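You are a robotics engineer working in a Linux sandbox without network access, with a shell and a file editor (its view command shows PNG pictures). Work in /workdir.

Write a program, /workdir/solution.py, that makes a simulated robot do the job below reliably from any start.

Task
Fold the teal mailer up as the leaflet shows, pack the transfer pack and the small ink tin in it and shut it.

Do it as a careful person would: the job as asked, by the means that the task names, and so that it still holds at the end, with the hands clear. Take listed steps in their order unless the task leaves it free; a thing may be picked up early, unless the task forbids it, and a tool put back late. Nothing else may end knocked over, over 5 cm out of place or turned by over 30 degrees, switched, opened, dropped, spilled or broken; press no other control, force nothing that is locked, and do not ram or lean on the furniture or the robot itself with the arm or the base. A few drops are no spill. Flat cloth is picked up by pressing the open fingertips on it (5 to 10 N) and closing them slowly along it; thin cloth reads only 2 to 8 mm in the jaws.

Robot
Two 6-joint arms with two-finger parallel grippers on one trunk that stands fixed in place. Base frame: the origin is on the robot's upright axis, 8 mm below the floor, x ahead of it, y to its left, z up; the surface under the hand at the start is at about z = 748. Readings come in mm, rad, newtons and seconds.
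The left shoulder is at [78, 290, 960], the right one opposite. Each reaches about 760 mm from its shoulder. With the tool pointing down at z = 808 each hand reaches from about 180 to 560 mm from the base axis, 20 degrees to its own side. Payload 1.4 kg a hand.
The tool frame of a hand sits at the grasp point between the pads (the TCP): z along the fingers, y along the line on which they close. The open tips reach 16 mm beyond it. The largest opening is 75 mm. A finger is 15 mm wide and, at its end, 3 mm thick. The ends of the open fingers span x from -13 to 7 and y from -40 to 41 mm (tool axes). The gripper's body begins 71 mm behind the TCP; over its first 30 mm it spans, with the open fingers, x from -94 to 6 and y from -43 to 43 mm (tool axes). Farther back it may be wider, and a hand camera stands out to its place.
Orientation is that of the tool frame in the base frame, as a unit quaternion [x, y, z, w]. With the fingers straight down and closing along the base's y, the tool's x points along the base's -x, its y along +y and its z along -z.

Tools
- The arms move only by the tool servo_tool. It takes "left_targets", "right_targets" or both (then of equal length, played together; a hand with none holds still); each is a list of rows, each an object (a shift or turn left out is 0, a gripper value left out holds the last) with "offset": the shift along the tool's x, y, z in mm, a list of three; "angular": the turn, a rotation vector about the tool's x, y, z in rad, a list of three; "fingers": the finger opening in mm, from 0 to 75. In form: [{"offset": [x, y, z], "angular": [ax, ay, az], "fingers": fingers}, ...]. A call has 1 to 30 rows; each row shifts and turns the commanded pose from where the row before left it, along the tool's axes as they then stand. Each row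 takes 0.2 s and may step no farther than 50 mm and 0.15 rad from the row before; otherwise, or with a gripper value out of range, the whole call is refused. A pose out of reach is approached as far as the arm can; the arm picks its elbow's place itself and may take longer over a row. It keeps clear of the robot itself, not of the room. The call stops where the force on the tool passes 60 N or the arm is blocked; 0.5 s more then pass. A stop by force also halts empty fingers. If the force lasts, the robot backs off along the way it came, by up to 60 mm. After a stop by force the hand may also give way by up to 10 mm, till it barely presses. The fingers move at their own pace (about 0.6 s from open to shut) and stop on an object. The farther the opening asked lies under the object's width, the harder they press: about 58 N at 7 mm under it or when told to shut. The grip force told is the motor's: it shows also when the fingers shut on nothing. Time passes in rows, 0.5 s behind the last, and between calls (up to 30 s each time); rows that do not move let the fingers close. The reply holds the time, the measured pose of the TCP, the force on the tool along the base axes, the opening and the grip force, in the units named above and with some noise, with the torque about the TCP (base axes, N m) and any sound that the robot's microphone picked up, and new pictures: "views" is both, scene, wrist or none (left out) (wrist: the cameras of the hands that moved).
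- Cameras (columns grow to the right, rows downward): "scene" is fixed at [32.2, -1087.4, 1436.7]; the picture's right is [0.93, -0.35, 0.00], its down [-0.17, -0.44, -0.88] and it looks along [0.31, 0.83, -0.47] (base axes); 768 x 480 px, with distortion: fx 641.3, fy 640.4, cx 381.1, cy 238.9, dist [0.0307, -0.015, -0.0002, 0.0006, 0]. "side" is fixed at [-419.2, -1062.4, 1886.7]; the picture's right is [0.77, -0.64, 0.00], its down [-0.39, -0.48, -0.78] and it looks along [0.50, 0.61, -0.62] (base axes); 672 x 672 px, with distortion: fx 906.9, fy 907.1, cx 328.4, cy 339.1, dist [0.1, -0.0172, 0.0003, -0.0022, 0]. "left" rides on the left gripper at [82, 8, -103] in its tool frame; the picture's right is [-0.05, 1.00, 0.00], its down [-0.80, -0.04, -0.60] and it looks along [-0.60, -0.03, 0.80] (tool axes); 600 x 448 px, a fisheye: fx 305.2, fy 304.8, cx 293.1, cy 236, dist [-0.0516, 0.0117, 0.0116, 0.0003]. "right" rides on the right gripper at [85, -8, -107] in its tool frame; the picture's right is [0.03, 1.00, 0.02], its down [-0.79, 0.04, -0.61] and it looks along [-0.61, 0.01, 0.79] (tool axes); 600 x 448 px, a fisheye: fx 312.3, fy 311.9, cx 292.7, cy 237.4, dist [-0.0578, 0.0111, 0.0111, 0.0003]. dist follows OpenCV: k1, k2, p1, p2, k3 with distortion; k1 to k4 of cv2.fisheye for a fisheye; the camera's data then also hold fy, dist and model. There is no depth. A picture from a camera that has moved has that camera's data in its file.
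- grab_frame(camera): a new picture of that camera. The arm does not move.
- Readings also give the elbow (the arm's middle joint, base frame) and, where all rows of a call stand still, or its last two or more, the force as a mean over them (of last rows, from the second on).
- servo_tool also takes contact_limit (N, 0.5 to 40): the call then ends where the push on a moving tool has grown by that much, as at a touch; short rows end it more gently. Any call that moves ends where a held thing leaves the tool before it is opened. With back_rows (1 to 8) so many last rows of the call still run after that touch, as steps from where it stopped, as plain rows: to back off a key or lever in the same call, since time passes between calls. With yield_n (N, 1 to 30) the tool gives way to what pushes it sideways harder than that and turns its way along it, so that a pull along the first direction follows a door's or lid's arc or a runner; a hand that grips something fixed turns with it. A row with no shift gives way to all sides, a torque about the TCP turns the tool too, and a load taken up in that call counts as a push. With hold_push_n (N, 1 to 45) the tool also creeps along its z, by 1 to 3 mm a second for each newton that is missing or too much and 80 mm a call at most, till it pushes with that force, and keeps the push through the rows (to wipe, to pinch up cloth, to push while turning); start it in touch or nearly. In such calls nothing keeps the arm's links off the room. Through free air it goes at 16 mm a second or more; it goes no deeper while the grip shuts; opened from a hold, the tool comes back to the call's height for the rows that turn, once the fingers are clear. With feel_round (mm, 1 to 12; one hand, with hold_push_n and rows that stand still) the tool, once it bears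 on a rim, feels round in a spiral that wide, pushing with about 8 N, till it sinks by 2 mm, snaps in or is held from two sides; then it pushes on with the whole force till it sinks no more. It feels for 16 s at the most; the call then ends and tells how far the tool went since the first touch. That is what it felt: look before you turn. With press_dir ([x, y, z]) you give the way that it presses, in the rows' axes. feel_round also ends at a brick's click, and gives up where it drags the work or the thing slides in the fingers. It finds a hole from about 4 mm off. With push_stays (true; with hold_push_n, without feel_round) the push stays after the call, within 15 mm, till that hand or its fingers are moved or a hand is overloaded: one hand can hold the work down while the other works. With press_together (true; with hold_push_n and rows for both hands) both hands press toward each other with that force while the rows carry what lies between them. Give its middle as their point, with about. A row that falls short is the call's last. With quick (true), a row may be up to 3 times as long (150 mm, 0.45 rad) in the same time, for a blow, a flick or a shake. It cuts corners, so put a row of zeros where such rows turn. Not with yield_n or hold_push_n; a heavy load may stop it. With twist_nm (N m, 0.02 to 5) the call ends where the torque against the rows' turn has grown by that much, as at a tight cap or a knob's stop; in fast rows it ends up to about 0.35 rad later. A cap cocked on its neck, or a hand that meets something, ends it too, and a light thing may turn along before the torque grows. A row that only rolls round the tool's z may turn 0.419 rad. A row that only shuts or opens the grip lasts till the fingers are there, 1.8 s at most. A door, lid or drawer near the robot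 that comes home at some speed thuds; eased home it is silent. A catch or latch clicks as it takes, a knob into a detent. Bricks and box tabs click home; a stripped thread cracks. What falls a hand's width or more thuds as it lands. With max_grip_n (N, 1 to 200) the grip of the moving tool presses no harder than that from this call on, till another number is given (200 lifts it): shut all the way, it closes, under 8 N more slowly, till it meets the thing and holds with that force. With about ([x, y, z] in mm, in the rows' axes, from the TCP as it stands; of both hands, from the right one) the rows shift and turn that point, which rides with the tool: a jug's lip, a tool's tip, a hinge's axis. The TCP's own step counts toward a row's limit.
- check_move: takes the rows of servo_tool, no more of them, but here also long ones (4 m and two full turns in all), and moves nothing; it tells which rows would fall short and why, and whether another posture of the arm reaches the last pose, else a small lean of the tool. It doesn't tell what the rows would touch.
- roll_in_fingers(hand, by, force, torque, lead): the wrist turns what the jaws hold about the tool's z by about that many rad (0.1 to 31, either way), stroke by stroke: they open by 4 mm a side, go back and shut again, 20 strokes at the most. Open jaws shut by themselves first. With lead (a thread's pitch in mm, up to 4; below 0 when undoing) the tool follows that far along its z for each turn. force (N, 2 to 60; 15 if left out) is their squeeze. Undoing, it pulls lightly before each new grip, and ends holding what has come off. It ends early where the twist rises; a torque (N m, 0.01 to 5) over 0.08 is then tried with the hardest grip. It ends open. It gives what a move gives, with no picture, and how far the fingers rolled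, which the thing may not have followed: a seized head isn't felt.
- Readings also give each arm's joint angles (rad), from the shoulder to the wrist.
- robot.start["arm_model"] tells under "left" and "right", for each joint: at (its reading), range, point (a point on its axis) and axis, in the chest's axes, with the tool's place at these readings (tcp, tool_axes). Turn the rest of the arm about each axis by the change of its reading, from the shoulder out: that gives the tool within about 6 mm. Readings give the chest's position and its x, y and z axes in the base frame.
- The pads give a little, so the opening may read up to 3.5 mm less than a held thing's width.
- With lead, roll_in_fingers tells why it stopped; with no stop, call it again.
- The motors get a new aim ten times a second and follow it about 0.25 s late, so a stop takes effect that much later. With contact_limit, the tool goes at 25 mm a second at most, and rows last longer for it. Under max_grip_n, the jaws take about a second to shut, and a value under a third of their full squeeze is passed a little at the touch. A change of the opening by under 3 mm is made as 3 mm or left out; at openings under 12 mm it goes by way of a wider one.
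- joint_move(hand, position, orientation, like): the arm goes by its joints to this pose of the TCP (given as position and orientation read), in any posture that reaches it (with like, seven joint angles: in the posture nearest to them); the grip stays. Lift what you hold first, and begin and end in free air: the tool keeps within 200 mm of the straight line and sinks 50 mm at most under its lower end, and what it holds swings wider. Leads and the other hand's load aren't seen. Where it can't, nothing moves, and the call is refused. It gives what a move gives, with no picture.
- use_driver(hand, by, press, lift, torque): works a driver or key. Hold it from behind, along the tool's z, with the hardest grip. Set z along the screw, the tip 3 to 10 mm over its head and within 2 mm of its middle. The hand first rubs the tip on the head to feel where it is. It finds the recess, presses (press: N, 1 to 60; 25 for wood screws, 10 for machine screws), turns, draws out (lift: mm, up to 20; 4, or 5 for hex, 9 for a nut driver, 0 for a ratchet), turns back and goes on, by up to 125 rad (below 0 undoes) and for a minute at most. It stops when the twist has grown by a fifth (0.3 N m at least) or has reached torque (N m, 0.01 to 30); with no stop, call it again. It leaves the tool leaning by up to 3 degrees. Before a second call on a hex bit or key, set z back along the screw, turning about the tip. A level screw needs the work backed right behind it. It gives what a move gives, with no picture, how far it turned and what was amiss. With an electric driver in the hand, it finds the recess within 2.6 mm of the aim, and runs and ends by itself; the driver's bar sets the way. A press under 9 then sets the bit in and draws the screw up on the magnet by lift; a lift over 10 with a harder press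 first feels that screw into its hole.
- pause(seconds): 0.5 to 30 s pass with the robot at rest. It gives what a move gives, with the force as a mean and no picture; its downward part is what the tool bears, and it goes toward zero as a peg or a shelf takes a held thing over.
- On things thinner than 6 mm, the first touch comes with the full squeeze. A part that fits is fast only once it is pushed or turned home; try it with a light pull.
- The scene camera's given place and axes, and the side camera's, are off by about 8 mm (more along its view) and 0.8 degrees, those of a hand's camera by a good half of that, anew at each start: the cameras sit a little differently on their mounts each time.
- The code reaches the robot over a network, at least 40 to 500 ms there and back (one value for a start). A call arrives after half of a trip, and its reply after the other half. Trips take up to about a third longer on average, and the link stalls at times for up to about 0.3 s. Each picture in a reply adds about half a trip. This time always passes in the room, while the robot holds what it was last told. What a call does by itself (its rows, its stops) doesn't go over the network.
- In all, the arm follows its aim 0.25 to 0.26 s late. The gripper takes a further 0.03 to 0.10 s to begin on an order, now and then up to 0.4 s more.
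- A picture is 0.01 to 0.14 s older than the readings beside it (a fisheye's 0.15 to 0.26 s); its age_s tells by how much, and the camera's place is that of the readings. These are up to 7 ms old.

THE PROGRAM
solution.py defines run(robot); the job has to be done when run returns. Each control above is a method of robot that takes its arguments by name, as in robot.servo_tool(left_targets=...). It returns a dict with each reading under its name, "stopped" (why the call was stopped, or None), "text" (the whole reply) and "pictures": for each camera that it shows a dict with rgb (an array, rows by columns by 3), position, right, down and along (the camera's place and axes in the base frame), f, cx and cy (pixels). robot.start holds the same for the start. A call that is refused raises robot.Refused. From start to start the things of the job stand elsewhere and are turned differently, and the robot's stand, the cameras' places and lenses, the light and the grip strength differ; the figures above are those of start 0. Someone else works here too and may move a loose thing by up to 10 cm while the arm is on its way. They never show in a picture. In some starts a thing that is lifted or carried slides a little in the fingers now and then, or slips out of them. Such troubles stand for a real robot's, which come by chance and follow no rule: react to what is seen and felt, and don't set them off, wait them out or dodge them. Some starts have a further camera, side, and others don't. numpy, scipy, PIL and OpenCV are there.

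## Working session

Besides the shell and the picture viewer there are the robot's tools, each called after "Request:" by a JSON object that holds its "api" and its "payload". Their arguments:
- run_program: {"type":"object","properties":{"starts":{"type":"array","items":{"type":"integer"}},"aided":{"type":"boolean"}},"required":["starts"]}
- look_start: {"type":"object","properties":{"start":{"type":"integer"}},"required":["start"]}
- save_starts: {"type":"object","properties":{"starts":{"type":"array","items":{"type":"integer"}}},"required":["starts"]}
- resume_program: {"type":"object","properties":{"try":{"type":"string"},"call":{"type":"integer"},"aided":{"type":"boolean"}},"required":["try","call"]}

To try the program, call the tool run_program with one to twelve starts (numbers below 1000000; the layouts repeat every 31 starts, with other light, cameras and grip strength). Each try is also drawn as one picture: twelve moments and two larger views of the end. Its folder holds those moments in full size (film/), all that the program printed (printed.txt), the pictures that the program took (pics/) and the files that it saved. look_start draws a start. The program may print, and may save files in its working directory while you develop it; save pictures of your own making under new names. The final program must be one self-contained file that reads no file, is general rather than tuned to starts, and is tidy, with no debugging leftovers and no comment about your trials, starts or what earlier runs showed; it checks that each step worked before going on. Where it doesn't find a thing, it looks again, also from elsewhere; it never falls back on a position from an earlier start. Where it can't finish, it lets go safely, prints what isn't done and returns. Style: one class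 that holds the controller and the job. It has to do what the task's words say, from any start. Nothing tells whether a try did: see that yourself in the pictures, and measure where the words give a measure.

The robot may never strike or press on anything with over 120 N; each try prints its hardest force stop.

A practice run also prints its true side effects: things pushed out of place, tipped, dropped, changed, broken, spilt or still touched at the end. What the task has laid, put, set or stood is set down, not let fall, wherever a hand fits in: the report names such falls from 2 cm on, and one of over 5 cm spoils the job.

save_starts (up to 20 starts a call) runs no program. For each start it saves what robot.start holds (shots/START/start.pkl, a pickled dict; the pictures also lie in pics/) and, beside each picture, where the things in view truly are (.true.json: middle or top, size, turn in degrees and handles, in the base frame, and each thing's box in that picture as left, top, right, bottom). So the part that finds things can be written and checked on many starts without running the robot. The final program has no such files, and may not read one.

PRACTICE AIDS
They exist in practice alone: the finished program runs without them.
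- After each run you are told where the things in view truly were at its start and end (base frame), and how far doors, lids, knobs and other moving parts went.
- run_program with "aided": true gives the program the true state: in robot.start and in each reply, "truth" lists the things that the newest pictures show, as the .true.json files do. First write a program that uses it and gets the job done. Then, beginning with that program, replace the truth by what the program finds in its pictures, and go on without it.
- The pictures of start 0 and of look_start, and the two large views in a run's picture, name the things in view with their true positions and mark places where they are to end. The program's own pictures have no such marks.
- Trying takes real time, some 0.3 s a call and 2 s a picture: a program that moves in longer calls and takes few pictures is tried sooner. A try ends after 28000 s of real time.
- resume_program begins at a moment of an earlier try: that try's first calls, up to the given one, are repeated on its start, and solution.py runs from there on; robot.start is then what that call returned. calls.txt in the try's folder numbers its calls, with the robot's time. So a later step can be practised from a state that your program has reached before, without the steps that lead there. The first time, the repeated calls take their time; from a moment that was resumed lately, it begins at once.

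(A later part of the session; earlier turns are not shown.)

View /workdir/v/m.png

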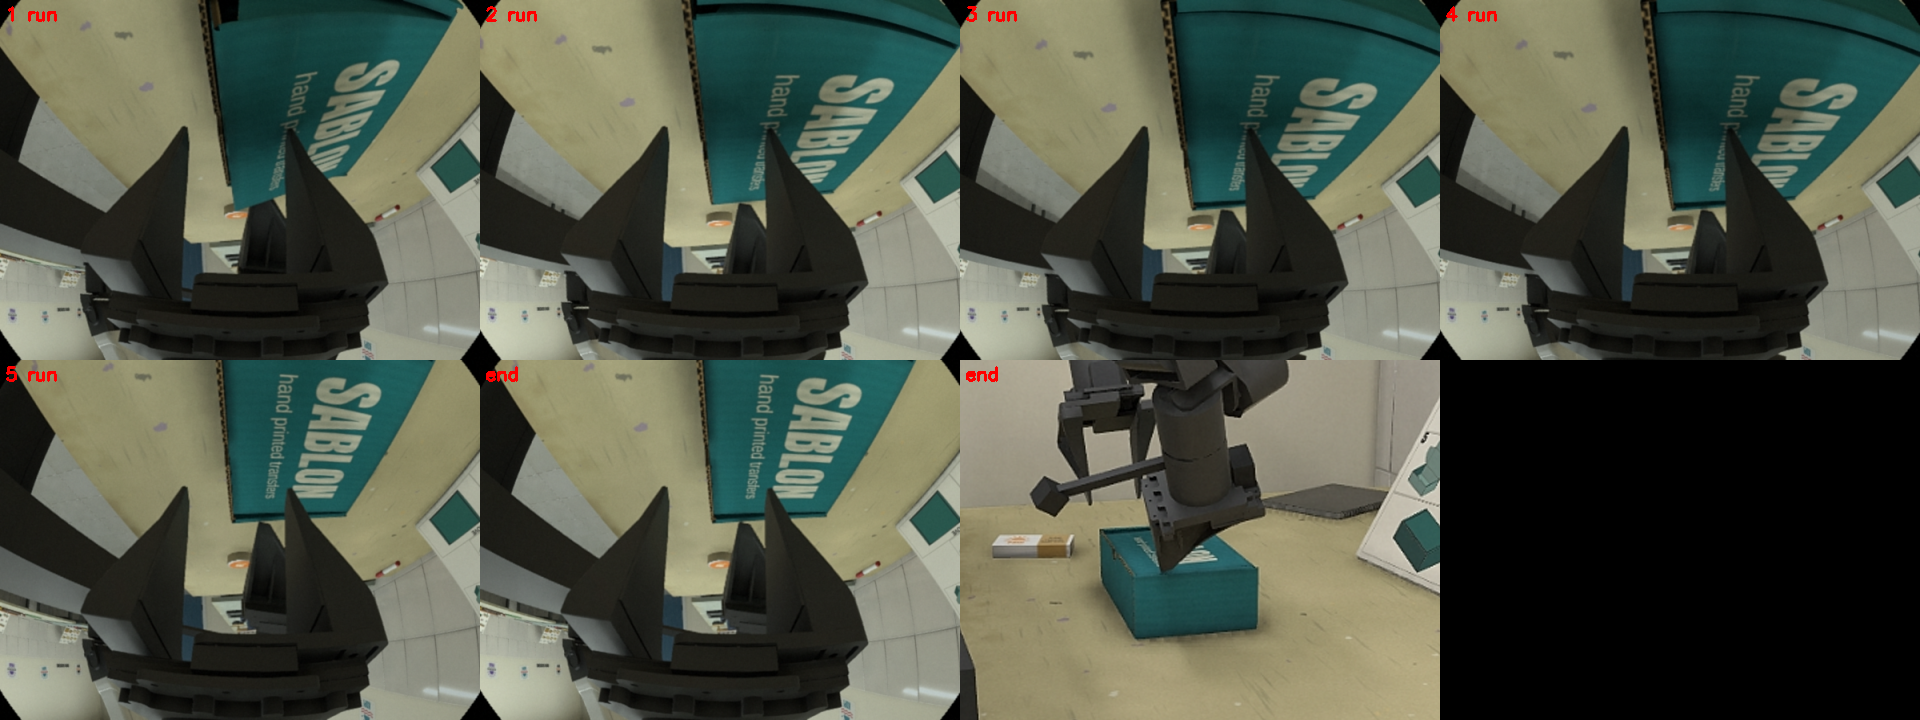

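```bash
cd /workdir && ls dev src && wc -l src/*.py
```

```text
dev:
__pycache__
base.py
c1.py
c2.py
c3.py
c4.py
c5.py
c6.py
cam.py
chk.py
core.py
dry.py
exp.py
fit0.py
kin.py
lab.py
m1.py
mk.sh
r1.py
r2.py
r3.py
r4.py
r5.py
tools_summary.py
x_crank.py
x_ear.py
x_front.py
x_front2.py
x_pry.py
x_zfold.py

src:
p1_geometry.py
p2_vision.py
p3_motion.py
p4_seeing.py
p5_placing.py
p6_folding.py
  262 src/p1_geometry.py
  182 src/p2_vision.py
  152 src/p3_motion.py
   89 src/p4_seeing.py
   21 src/p5_placing.py
  219 src/p6_folding.py
  925 total
```

```bash
cd /workdir && cat src/p1_geometry.py src/p2_vision.py
```

```text
"""Folds the teal mailer up, packs the transfer pack and the ink tin, and shuts it.

Lengths are in mm, forces in N. The mailer's frame has its origin in the middle
of the floor panel: x along the width, y toward the lid, z up.
"""
import re
from collections import namedtuple

import cv2
import numpy as np
from scipy.optimize import least_squares
from scipy.spatial.transform import Rotation

DEG = np.pi / 180
HANDS = ("left", "right")
UP = np.array([0.0, 0.0, 1.0])


# ------------------------------------------------------------------ poses

def rot(v):
    """Rotation matrix of a rotation vector."""
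    v = np.asarray(v, float)
    a = np.sqrt(v @ v)
    if a < 1e-12:
        return np.eye(3)
    x, y, z = v / a
    k = np.array([[0, -z, y], [z, 0, -x], [-y, x, 0]])
    return np.eye(3) + np.sin(a) * k + (1 - np.cos(a)) * k @ k


def rotvec(r):
    v = np.array([r[2, 1] - r[1, 2], r[0, 2] - r[2, 0], r[1, 0] - r[0, 1]]) / 2
    s, c = np.sqrt(v @ v), (r[0, 0] + r[1, 1] + r[2, 2] - 1) / 2
    if s < 1e-3 and c < 0:
        return Rotation.from_matrix(r[:3, :3]).as_rotvec()
    return v * (np.arctan2(s, c) / s if s > 1e-12 else 1)


def pose(r=None, p=(0, 0, 0)):
    t = np.eye(4)
    if r is not None:
        t[:3, :3] = r
    t[:3, 3] = p
    return t


def shift(x=0, y=0, z=0):
    return pose(None, (x, y, z))


def twist(x):
    return pose(rot(x[:3]), x[3:6])


def flat_pose(x, y, z, yaw):
    return pose(rot([0, 0, yaw * DEG]), (x, y, z))


def yaw_of(t):
    return np.arctan2(t[1, 0], t[0, 0]) / DEG


def inv(t):
    return pose(t[:3, :3].T, -t[:3, :3].T @ t[:3, 3])


def apply(t, p):
    return np.asarray(p, float) @ t[:3, :3].T + t[:3, 3]


def unit(v):
    v = np.asarray(v, float)
    return v / np.maximum(np.linalg.norm(v, axis=-1, keepdims=True), 1e-12)


def wrap(degrees):
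    return (degrees + 180) % 360 - 180


def heading(degrees):
    return np.array([np.cos(degrees * DEG), np.sin(degrees * DEG), 0.0])


def apart(a, b):
    """How far two places of the mailer differ, at about its side walls."""
    return np.linalg.norm((a - b)[:2, 3]) + 100 * DEG * abs(wrap(yaw_of(a) - yaw_of(b)))


def blend(a, b, s):
    turn = rot(s * rotvec(a[:3, :3].T @ b[:3, :3]))
    return pose(a[:3, :3] @ turn, a[:3, 3] + s * (b[:3, 3] - a[:3, 3]))


def aim(camera_side, lean=0, lean_to=0):
    """Tool axes: fingers down, the camera toward one heading, the wrist leant toward another."""
    x = heading(camera_side)
    return rot(lean * DEG * heading(lean_to + 90)) @ np.array([x, np.cross(-UP, x), -UP]).T


# ------------------------------------------------------------------ the arms

JOINTS = [0, 1, 3, 4, 5, 6]
TIP = shift(z=16)                                   # from the TCP to the fingers' ends
STIFFNESS = np.array([80, 80, 80, 17, 17, 14]) * 1e3  # N mm per rad
FRICTION_LAG = np.array([0.003, 0.012, 0.006, 0.004, 0.006, 0.006])
LINK_MASS = np.array([1.4, 1.0, 0.47, 0.4, 0.6])
# An arm's errors: joint offsets (6), sag per N m (4), its mount (6), its camera's mount (6).
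ERROR_MEAN = np.r_[np.zeros(6), np.array([0.08, 0.1, 0.65, 0.8]) * DEG, np.zeros(12)]
ERROR_SPREAD = np.r_[[2 * DEG] * 6, np.array([0.07, 0.1, 0.2, 0.4]) * DEG,
                     np.array([0.4, 0.5, 0.01]) * DEG, [10.0, 8.0, 6.0], [0.3 * DEG] * 3, [2.5, 2.5, 5.0]]


def arm_chain(start, hand):
    m, chest = start["arm_model"][hand], np.array(start["chest position"])
    u, _, vt = np.linalg.svd(np.array(m["tool_axes"]).T)
    return {"at": np.array(m["at"])[JOINTS], "range": np.array(m["range"])[JOINTS],
            "point": np.array(m["point"])[JOINTS] + chest, "axis": unit(np.array(m["axis"])[JOINTS]),
            "tip": pose(u @ vt, np.array(m["tcp"]) + chest) @ TIP}


def forward(chain, q):
    """Pose of the fingertips, with a point on and the direction of each joint's axis."""
    r, p, points, axes = np.eye(3), np.zeros(3), [], []
    for axis, point, angle in zip(chain["axis"], chain["point"], q - chain["at"]):
        points.append(r @ point + p)
        axes.append(r @ axis)
        turn = rot(axis * angle)
        p, r = p + r @ (point - turn @ point), r @ turn
    return pose(r, p) @ chain["tip"], np.array(points), np.array(axes)


def inverse(chain, goal, q, steps=25):
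    """Joint angles near q for a fingertip pose, and by how much they miss it."""
    q = np.array(q, float)
    for _ in range(steps):
        t, points, axes = forward(chain, q)
        e = np.r_[goal[:3, 3] - t[:3, 3], 200 * rotvec(goal[:3, :3] @ t[:3, :3].T)]
        if e @ e < 2e-3:
            break
        j = np.r_[np.cross(axes, t[:3, 3] - points).T, 200 * axes.T]
        d = np.linalg.solve(j.T @ j + 10 * np.eye(6), j.T @ e)
        q += d * min(1, 0.5 / max(np.abs(d).max(), 1e-9))
        q[2] = max(q[2], 0.55)
    return q, np.sqrt(e @ e)


def joint_error(chain, errors, q):
    """How far the links stand from the motors' readings: offsets, and sag under their weight."""
    t, p, a = forward(chain, q)
    centres = np.array([(p[1] + p[2]) / 2, (p[2] + p[3]) / 2, (p[3] + p[4]) / 2, p[5], apply(t, [-44, 0, -116])])
    torque = [9.81e-3 * (LINK_MASS[j - 1:] @ (centres[j - 1:] - p[j])) @ [a[j][1], -a[j][0], 0] for j in range(1, 5)]
    return errors[:6] + np.r_[0, errors[6:10] * torque, 0]


def true_tip(chain, errors, q):
    return twist(errors[10:16]) @ forward(chain, q + joint_error(chain, errors, q))[0]


def finger_hull(side, opening):
    """Corners of one finger in the fingertips' frame."""
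    corners = [(7, 0, 0), (-7, 0, 0), (7, 4, 0), (-7, 4, 0), (10, 0, -82), (-60, 0, -82), (-50, 0, -58),
               (10, 22, -62), (10, 22, -82), (-60, 22, -82)]
    return np.array([(x, side * (y + opening / 2), z) for x, y, z in corners], float)


def arm_balls(chain, q):
    """Balls (x, y, z, radius) that cover an arm from the elbow to the root of the fingers."""
    t, p, a = forward(chain, q)
    body = [(x, y, -96, 24) for x in (-10, -44, -78) for y in (-28, 28)]
    body += [(-44, 0, -130, 33), (-44, 0, -165, 33), (-44, 0, -195, 35), (15, 0, -130, 12), (50, 0, -130, 12)]
    body = np.array(body + [(93, 0, -130, 24)], float)
    links = [(*(p[3] + s * (p[2] - p[3])), 40) for s in np.linspace(0, 1, 7)] + [(*p[4], 42)]
    return np.r_[links, np.c_[apply(t, body[:, :3]), body[:, 3]]]


# ------------------------------------------------------------------ the mailer

HALF_CARD = 1.5
FLOOR_X, FLOOR_Y = 103.2, 61.4
WALL, EAR_X, WING_X, LID = 63.0, 99.8, 92.0, 119.7


def die_line():
    """The blank's panels: name -> (parent, point on the crease, crease direction, outline)."""
    def both(half):
        return half + [(-x, y) for x, y in half[::-1]]

    panels = {
        "floor": (None, (0, 0), (1, 0), both([(103.2, -61.4), (103.2, 61.4)])),
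        "front": ("floor", (0, -61.4), (-1, 0), both([(99.8, -124.4), (99.8, -61.4)])),
        "back": ("floor", (0, 61.4), (1, 0), both([(99.8, 61.4), (99.8, 124.5)])),
        "lid": ("back", (0, 124.5), (1, 0), both([(92, 124.5), (92, 244.2)])),
        "tuck": ("lid", (0, 244.2), (1, 0), both([(88.5, 244.2), (88.5, 284), (84, 296), (72, 301)])),
    }
    ear = [(99.8, 64.5), (153, 64.5), (157, 68), (157, 106.5), (131, 120), (99.8, 122.5)]
    beside = {
        "outer": ("floor", 103.2, [(103.2, -61.4), (166.2, -61.4), (166.2, 61.4), (103.2, 61.4)]),
        "top": ("outer", 166.2, [(166.2, -58), (172.9, -58), (172.9, 58), (166.2, 58)]),
        "inner": ("top", 172.9, [(172.9, -58), (234, -55), (234, 55), (172.9, 58)]),
        "front ear": ("front", 99.8, [(x, -y) for x, y in ear[::-1]]),
        "back ear": ("back", 99.8, ear),
        "wing": ("lid", 92, [(92, 128), (105, 132), (118, 141.5), (132, 157), (146.5, 178), (146.5, 220), (92, 238)]),
    }
    for side, s in (("left", -1), ("right", 1)):
        for name, (parent, crease, outline) in beside.items():
            parent = f"{side} {parent}" if parent in beside else parent
            panels[f"{side} {name}"] = (parent, (s * crease, 0), (0, -s), [(s * x, y) for x, y in outline[::s]])
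    return {name: (parent, np.array([*point, 0.0]), np.array([*axis, 0.0]), np.array(outline, float))
            for name, (parent, point, axis, outline) in panels.items()}


PANELS = die_line()
FLAT = dict.fromkeys(PANELS, 0.0)


def panel_poses(floor, angles):
    """For each panel, the pose that takes it from the flat blank to where it stands."""
    poses = {"floor": floor}
    for name, (parent, point, axis, _) in PANELS.items():
        if parent:
            r = rot(axis * angles[name] * DEG)
            poses[name] = poses[parent] @ pose(r, point - r @ point)
    return poses


def placed(panel, point, angles):
    """Where a point of the flat blank gets to, in the mailer's frame, with some creases bent."""
    return apply(panel_poses(np.eye(4), {**FLAT, **angles})[panel], point)


def edge_samples(step=5.0):
    """Points along all panels' edges, in the flat blank: panel number, point, outward direction."""
    rows = []
    for k, (_, _, _, outline) in enumerate(PANELS.values()):
        for a, b in zip(outline, np.roll(outline, -1, 0)):
            length, t = np.linalg.norm(b - a), unit(b - a)
            if length > 10:
                rows += [(k, *(a + t * s), 0, t[1], -t[0], 0) for s in np.linspace(3, length - 3, int(length / step))]
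    rows = np.array(rows)
    notch = (np.abs(rows[:, 1]) < 13) & (rows[:, 2] < -120)
    tab = (np.abs(rows[:, 1]) > 233) & (np.abs(np.abs(rows[:, 2]) - 31.5) < 12)
    rows = rows[~notch & ~tab]
    return rows[:, 0].astype(int), rows[:, 1:4], rows[:, 4:7]


EDGE_PANEL, EDGE_POINT, EDGE_OUT = edge_samples()


def card_depth(poses, eye, points):
    """Where the rays from the eye through the points first meet card, as a share of the way."""
    depth = np.full(len(points), np.inf)
    for name, t in poses.items():
        outline = PANELS[name][3]
        o, d = apply(inv(t), eye), (points - eye) @ t[:3, :3]
        s = (np.sign(o[2]) * HALF_CARD - o[2]) / np.where(np.abs(d[:, 2]) < 1e-6, 1e-6, d[:, 2])
        hit = o[:2] + s[:, None] * d[:, :2]
        along = np.roll(outline, -1, 0) - outline
        out = np.c_[along[:, 1], -along[:, 0]]
        inside = (hit @ out.T <= (outline * out).sum(1)).all(1) & (s > 0)
        depth = np.where(inside, np.minimum(depth, s), depth)
    return depth


# ------------------------------------------------------------------ pictures

def camera_pose(picture):
    u, _, vt = np.linalg.svd(np.array([picture["right"], picture["down"], picture["along"]], float).T)
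    return pose(u @ vt, picture["position"])


def project(view, points, camera=None):
    c = apply(inv(view["pose"] if camera is None else camera), points)
    d = view["dist"]
    if view["model"] == "fisheye":
        r = np.maximum(np.hypot(c[..., 0], c[..., 1]), 1e-9)
        angle = np.arctan2(r, c[..., 2])
        a2 = np.minimum(angle, 1.4) ** 2
        scale = angle * (1 + a2 * (d[0] + a2 * (d[1] + a2 * (d[2] + a2 * d[3])))) / r
        x, y = c[..., 0] * scale, c[..., 1] * scale
    else:
        z = np.maximum(c[..., 2], 1.0)
        a, b = c[..., 0] / z, c[..., 1] / z
        r2 = np.minimum(a * a + b * b, 1.5)
        k = 1 + r2 * (d[0] + r2 * (d[1] + r2 * d[4]))
        x = a * k + 2 * d[2] * a * b + d[3] * (r2 + 2 * a * a)
        y = b * k + d[2] * (r2 + 2 * b * b) + 2 * d[3] * a * b
    return np.clip(np.stack([view["f"] * x + view["cx"], view["fy"] * y + view["cy"]], -1), -1e4, 1e4)


def sample(image, uv):
    """Values of an image at an array of pixel positions; zero outside it."""
    grid = uv.astype(np.float32).reshape(len(uv), -1, 2)
    return cv2.remap(image, grid[..., 0], grid[..., 1], cv2.INTER_LINEAR).reshape(uv.shape[:-1] + image.shape[2:])


def make_view(picture, camera, hulls=(), balls=()):
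    """A picture ready for measuring: its colours, its tealness, and where the robot doesn't hide it."""
    view = {k: picture[k] for k in ("f", "fy", "cx", "cy", "dist", "model")}
    rgb = cv2.GaussianBlur(picture["rgb"].astype(np.float32), (0, 0), 0.7)
    chroma = rgb[..., 1] + rgb[..., 2] - 2 * rgb[..., 0]
    view.update(pose=camera, rgb=rgb, chroma=chroma, teal=chroma / (rgb.sum(-1) + 20))
    clear = np.zeros(rgb.shape[:2], np.uint8)
    clear[3:-3, 3:-3] = 1
    if view["model"] == "fisheye":
        rows, columns = np.indices(clear.shape)
        clear[np.hypot(columns - view["cx"], rows - view["cy"]) > 1.02 * view["f"]] = 0
    for hull in hulls:
        dense = np.concatenate([(s * hull[:, None] + (1 - s) * hull[None]).reshape(-1, 3) for s in (0.25, 0.5)])
        cv2.fillConvexPoly(clear, cv2.convexHull(project(view, dense).astype(np.int32)), 0)
    for *centre, radius in balls:
        ahead = apply(inv(camera), centre)
        if ahead[2] > 0:
            u, v = project(view, centre)
            cv2.circle(clear, (int(u), int(v)), int(view["f"] * np.arcsin(min(1, radius / np.linalg.norm(ahead)))), 0, -1)
    view["clear"] = cv2.erode(clear, np.ones((11, 11), np.uint8)).astype(np.float32)
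    return view


def outline_in(view, poses):
    """The edge samples that should show against the room: numbers, points in the blank, pixels, normals."""
    eye = view["pose"][:3, 3]
    t = np.array(list(poses.values()))[EDGE_PANEL]
    facing = (unit(eye - np.einsum("nij,nj->ni", t[:, :3, :3], EDGE_POINT) - t[:, :3, 3]) * t[:, :3, 2]).sum(1)
    local = EDGE_POINT + np.sign(facing)[:, None] * HALF_CARD * UP
    points = np.einsum("nij,nj->ni", t[:, :3, :3], local) + t[:, :3, 3]
    out = np.einsum("nij,nj->ni", t[:, :3, :3], EDGE_OUT)
    along = np.cross(t[:, :3, 2], out)
    aside = unit(np.cross(along, points - eye))
    aside *= np.sign((aside * out).sum(1))[:, None] * np.linalg.norm(points - eye, axis=1)[:, None] / view["f"]
    shown = (np.abs(facing) > 0.12) & (card_depth(poses, eye, points - 2.5 * aside) < np.inf)
    for beyond in (points + 0.7 * aside, points + 3 * aside + 2 * unit(aside)):
        shown &= card_depth(poses, eye, beyond) == np.inf
    uv = project(view, points)
    tangent = project(view, points + along) - uv
    normal = unit(np.c_[tangent[:, 1], -tangent[:, 0]])
    normal *= np.sign(((project(view, points + aside) - uv) * normal).sum(1))[:, None]
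    numbers = np.flatnonzero(shown & (sample(view["clear"], uv) > 0.99))
    return numbers, local[numbers], uv[numbers], normal[numbers]


def find_edges(view, uv, normal, reach):
    """Along each normal, the offset in pixels to where the teal ends; NaN where it doesn't."""
    s = np.arange(-reach - 3, reach + 3.01, 0.5)
    grid = uv[:, None] + s[None, :, None] * normal[:, None]
    teal, chroma, clear = (sample(view[k], grid) for k in ("teal", "chroma", "clear"))
    drop = chroma[:, 5:-7] - chroma[:, 7:-5]
    ends = (teal[:, :-12] > 0.2) & (teal[:, 12:] < 0.45 * teal[:, :-12]) & (clear[:, 12:] > 0.99)
    score = drop * ends * (1 - 0.5 * np.abs(s[6:-6]) / reach)
    rows, k = np.arange(len(uv)), np.clip(score.argmax(1), 1, drop.shape[1] - 2)
    a, b, c = drop[rows, k - 1], drop[rows, k], drop[rows, k + 1]
    offset = s[k + 6] + 0.25 * np.clip((a - c) / np.minimum(a - 2 * b + c, -1e-3), -2, 2)
    return np.where(score[rows, k] > 3, offset, np.nan)


def fit_mailer(views, floor, angles, spread, loose=None, slack=(0.25, 0.8), reaches=(12, 8, 5, 3, 2)):
    """Pulls the model's outline onto the pictures' edges.

    spread: how far the floor may be off (x, y, z, yaw); loose: the same for creases, by name;
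    slack: the same for each camera (degrees, mm).
    """
    loose = loose or {}
    own = 4 + len(loose)
    sigma = np.r_[spread, list(loose.values()), np.tile([slack[0] * DEG] * 3 + [slack[1]] * 3 + [0.3], len(views))]

    def state(z):
        x = z * sigma
        bent = {**angles, **{name: angles[name] + a for name, a in zip(loose, x[4:own])}}
        rest = x[own:].reshape(-1, 7)
        return floor @ flat_pose(*x[:4]), bent, [v["pose"] @ twist(r) for v, r in zip(views, rest)], rest[:, 6]

    def misses(z, found):
        where, bent, cameras, bleed = state(z)
        poses = np.array(list(panel_poses(where, bent).values()))
        parts = []
        for view, camera, b, (numbers, local, target, normal) in zip(views, cameras, bleed, found):
            t = poses[EDGE_PANEL[numbers]]
            points = np.einsum("nij,nj->ni", t[:, :3, :3], local) + t[:, :3, 3]
            parts.append(((project(view, points, camera) - target) * normal).sum(1) + b)
        return np.concatenate(parts)

    z, eye = np.zeros(len(sigma)), np.eye(len(sigma))
    for reach in reaches:
        where, bent, cameras, _ = state(z)
        poses, found, expected = panel_poses(where, bent), [], []
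        for view, camera in zip(views, cameras):
            numbers, local, uv, normal = outline_in({**view, "pose": camera}, poses)
            offset = find_edges(view, uv, normal, reach) if len(uv) else np.zeros(0)
            ok = np.isfinite(offset)
            found.append((numbers[ok], local[ok], uv[ok] + offset[ok, None] * normal[ok], normal[ok]))
            expected.append(numbers)
        scale = max(0.7, reach / 4)
        for _ in range(3):
            r = misses(z, found)
            j = np.array([(misses(z + 1e-3 * e, found) - r) / 1e-3 for e in eye]).T
            step = np.zeros(len(z))
            for _ in range(4):
                w = 1 / (scale ** 2 + (r + j @ step) ** 2) / 2
                information = j.T @ (j * w[:, None]) + eye
                step = -np.linalg.solve(information, j.T @ (w * r) + z)
            z = z + step
    where, bent, cameras, _ = state(z)
    matched = np.concatenate([f[0] for f in found])[np.abs(misses(z, found)) < 1.6]
    hits, due = (np.bincount(EDGE_PANEL[n], minlength=len(PANELS)) for n in (matched, np.concatenate(expected)))
    covariance = np.linalg.inv(information) * np.outer(sigma, sigma)
    return {"floor": where, "angles": bent, "cameras": cameras, "covariance": covariance,
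            "hits": dict(zip(PANELS, hits)), "due": dict(zip(PANELS, due)),
            "count": hits.sum(), "share": hits.sum() / max(due.sum(), 1)}


def table_grid(z, cell):
    """Points of the table's plane in front of the robot, rows along x and columns along y."""
    x, y = np.meshgrid(np.arange(0, 1100, cell), np.arange(-850, 750, cell), indexing="ij")
    return np.stack([x, y, np.full(x.shape, z)], -1)


def search_blank(view, z):
    """The flat blank's best rough place in a picture, and how much of it is seen there (0 to 1)."""
    cell, half = 6.0, 54
    grid = table_grid(z, cell)
    uv = project(view, grid)
    teal, bright = sample(view["teal"], uv), sample(view["rgb"], uv).sum(-1)
    evidence = np.where(teal > 0.24, 1.0, np.where(bright > 230, -1.0, -0.2)) * (sample(view["clear"], uv) > 0.99)
    evidence = np.pad(evidence.astype(np.float32), half)
    best = (0.0, None)
    for yaw in range(0, 360, 4):
        shape = np.zeros((2 * half + 1,) * 2, np.float32)
        for _, _, _, outline in PANELS.values():
            corners = outline @ rot([0, 0, yaw * DEG])[:2, :2].T / cell + half
            cv2.fillConvexPoly(shape, np.round(corners[:, ::-1] * 16).astype(np.int32), 1.0, shift=4)
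        _, score, _, (column, row) = cv2.minMaxLoc(cv2.matchTemplate(evidence, shape / shape.sum(), cv2.TM_CCORR))
        if score > best[0]:
            best = (score, flat_pose(*grid[row, column], yaw))
    return best[::-1]


def sight_blank(view, floor, rough):
    """The camera's pose in the flat blank's frame, with a weight matrix; None if the blank doesn't fit."""
    fit = fit_mailer([view], floor, dict.fromkeys(PANELS, 0.0), [1e-3] * 4, slack=(4, 25),
                     reaches=(30, 22, 14, 8, 5, 3, 2, 2) if rough else (16, 10, 5, 3, 2, 2))
    if fit["count"] < 70 or fit["share"] < 0.65:
        return None
    covariance = fit["covariance"][4:10, 4:10] + np.diag([(0.15 * DEG) ** 2] * 3 + [0.7 ** 2] * 3)
    return inv(floor) @ fit["cameras"][0], np.linalg.cholesky(np.linalg.inv(covariance)).T
```

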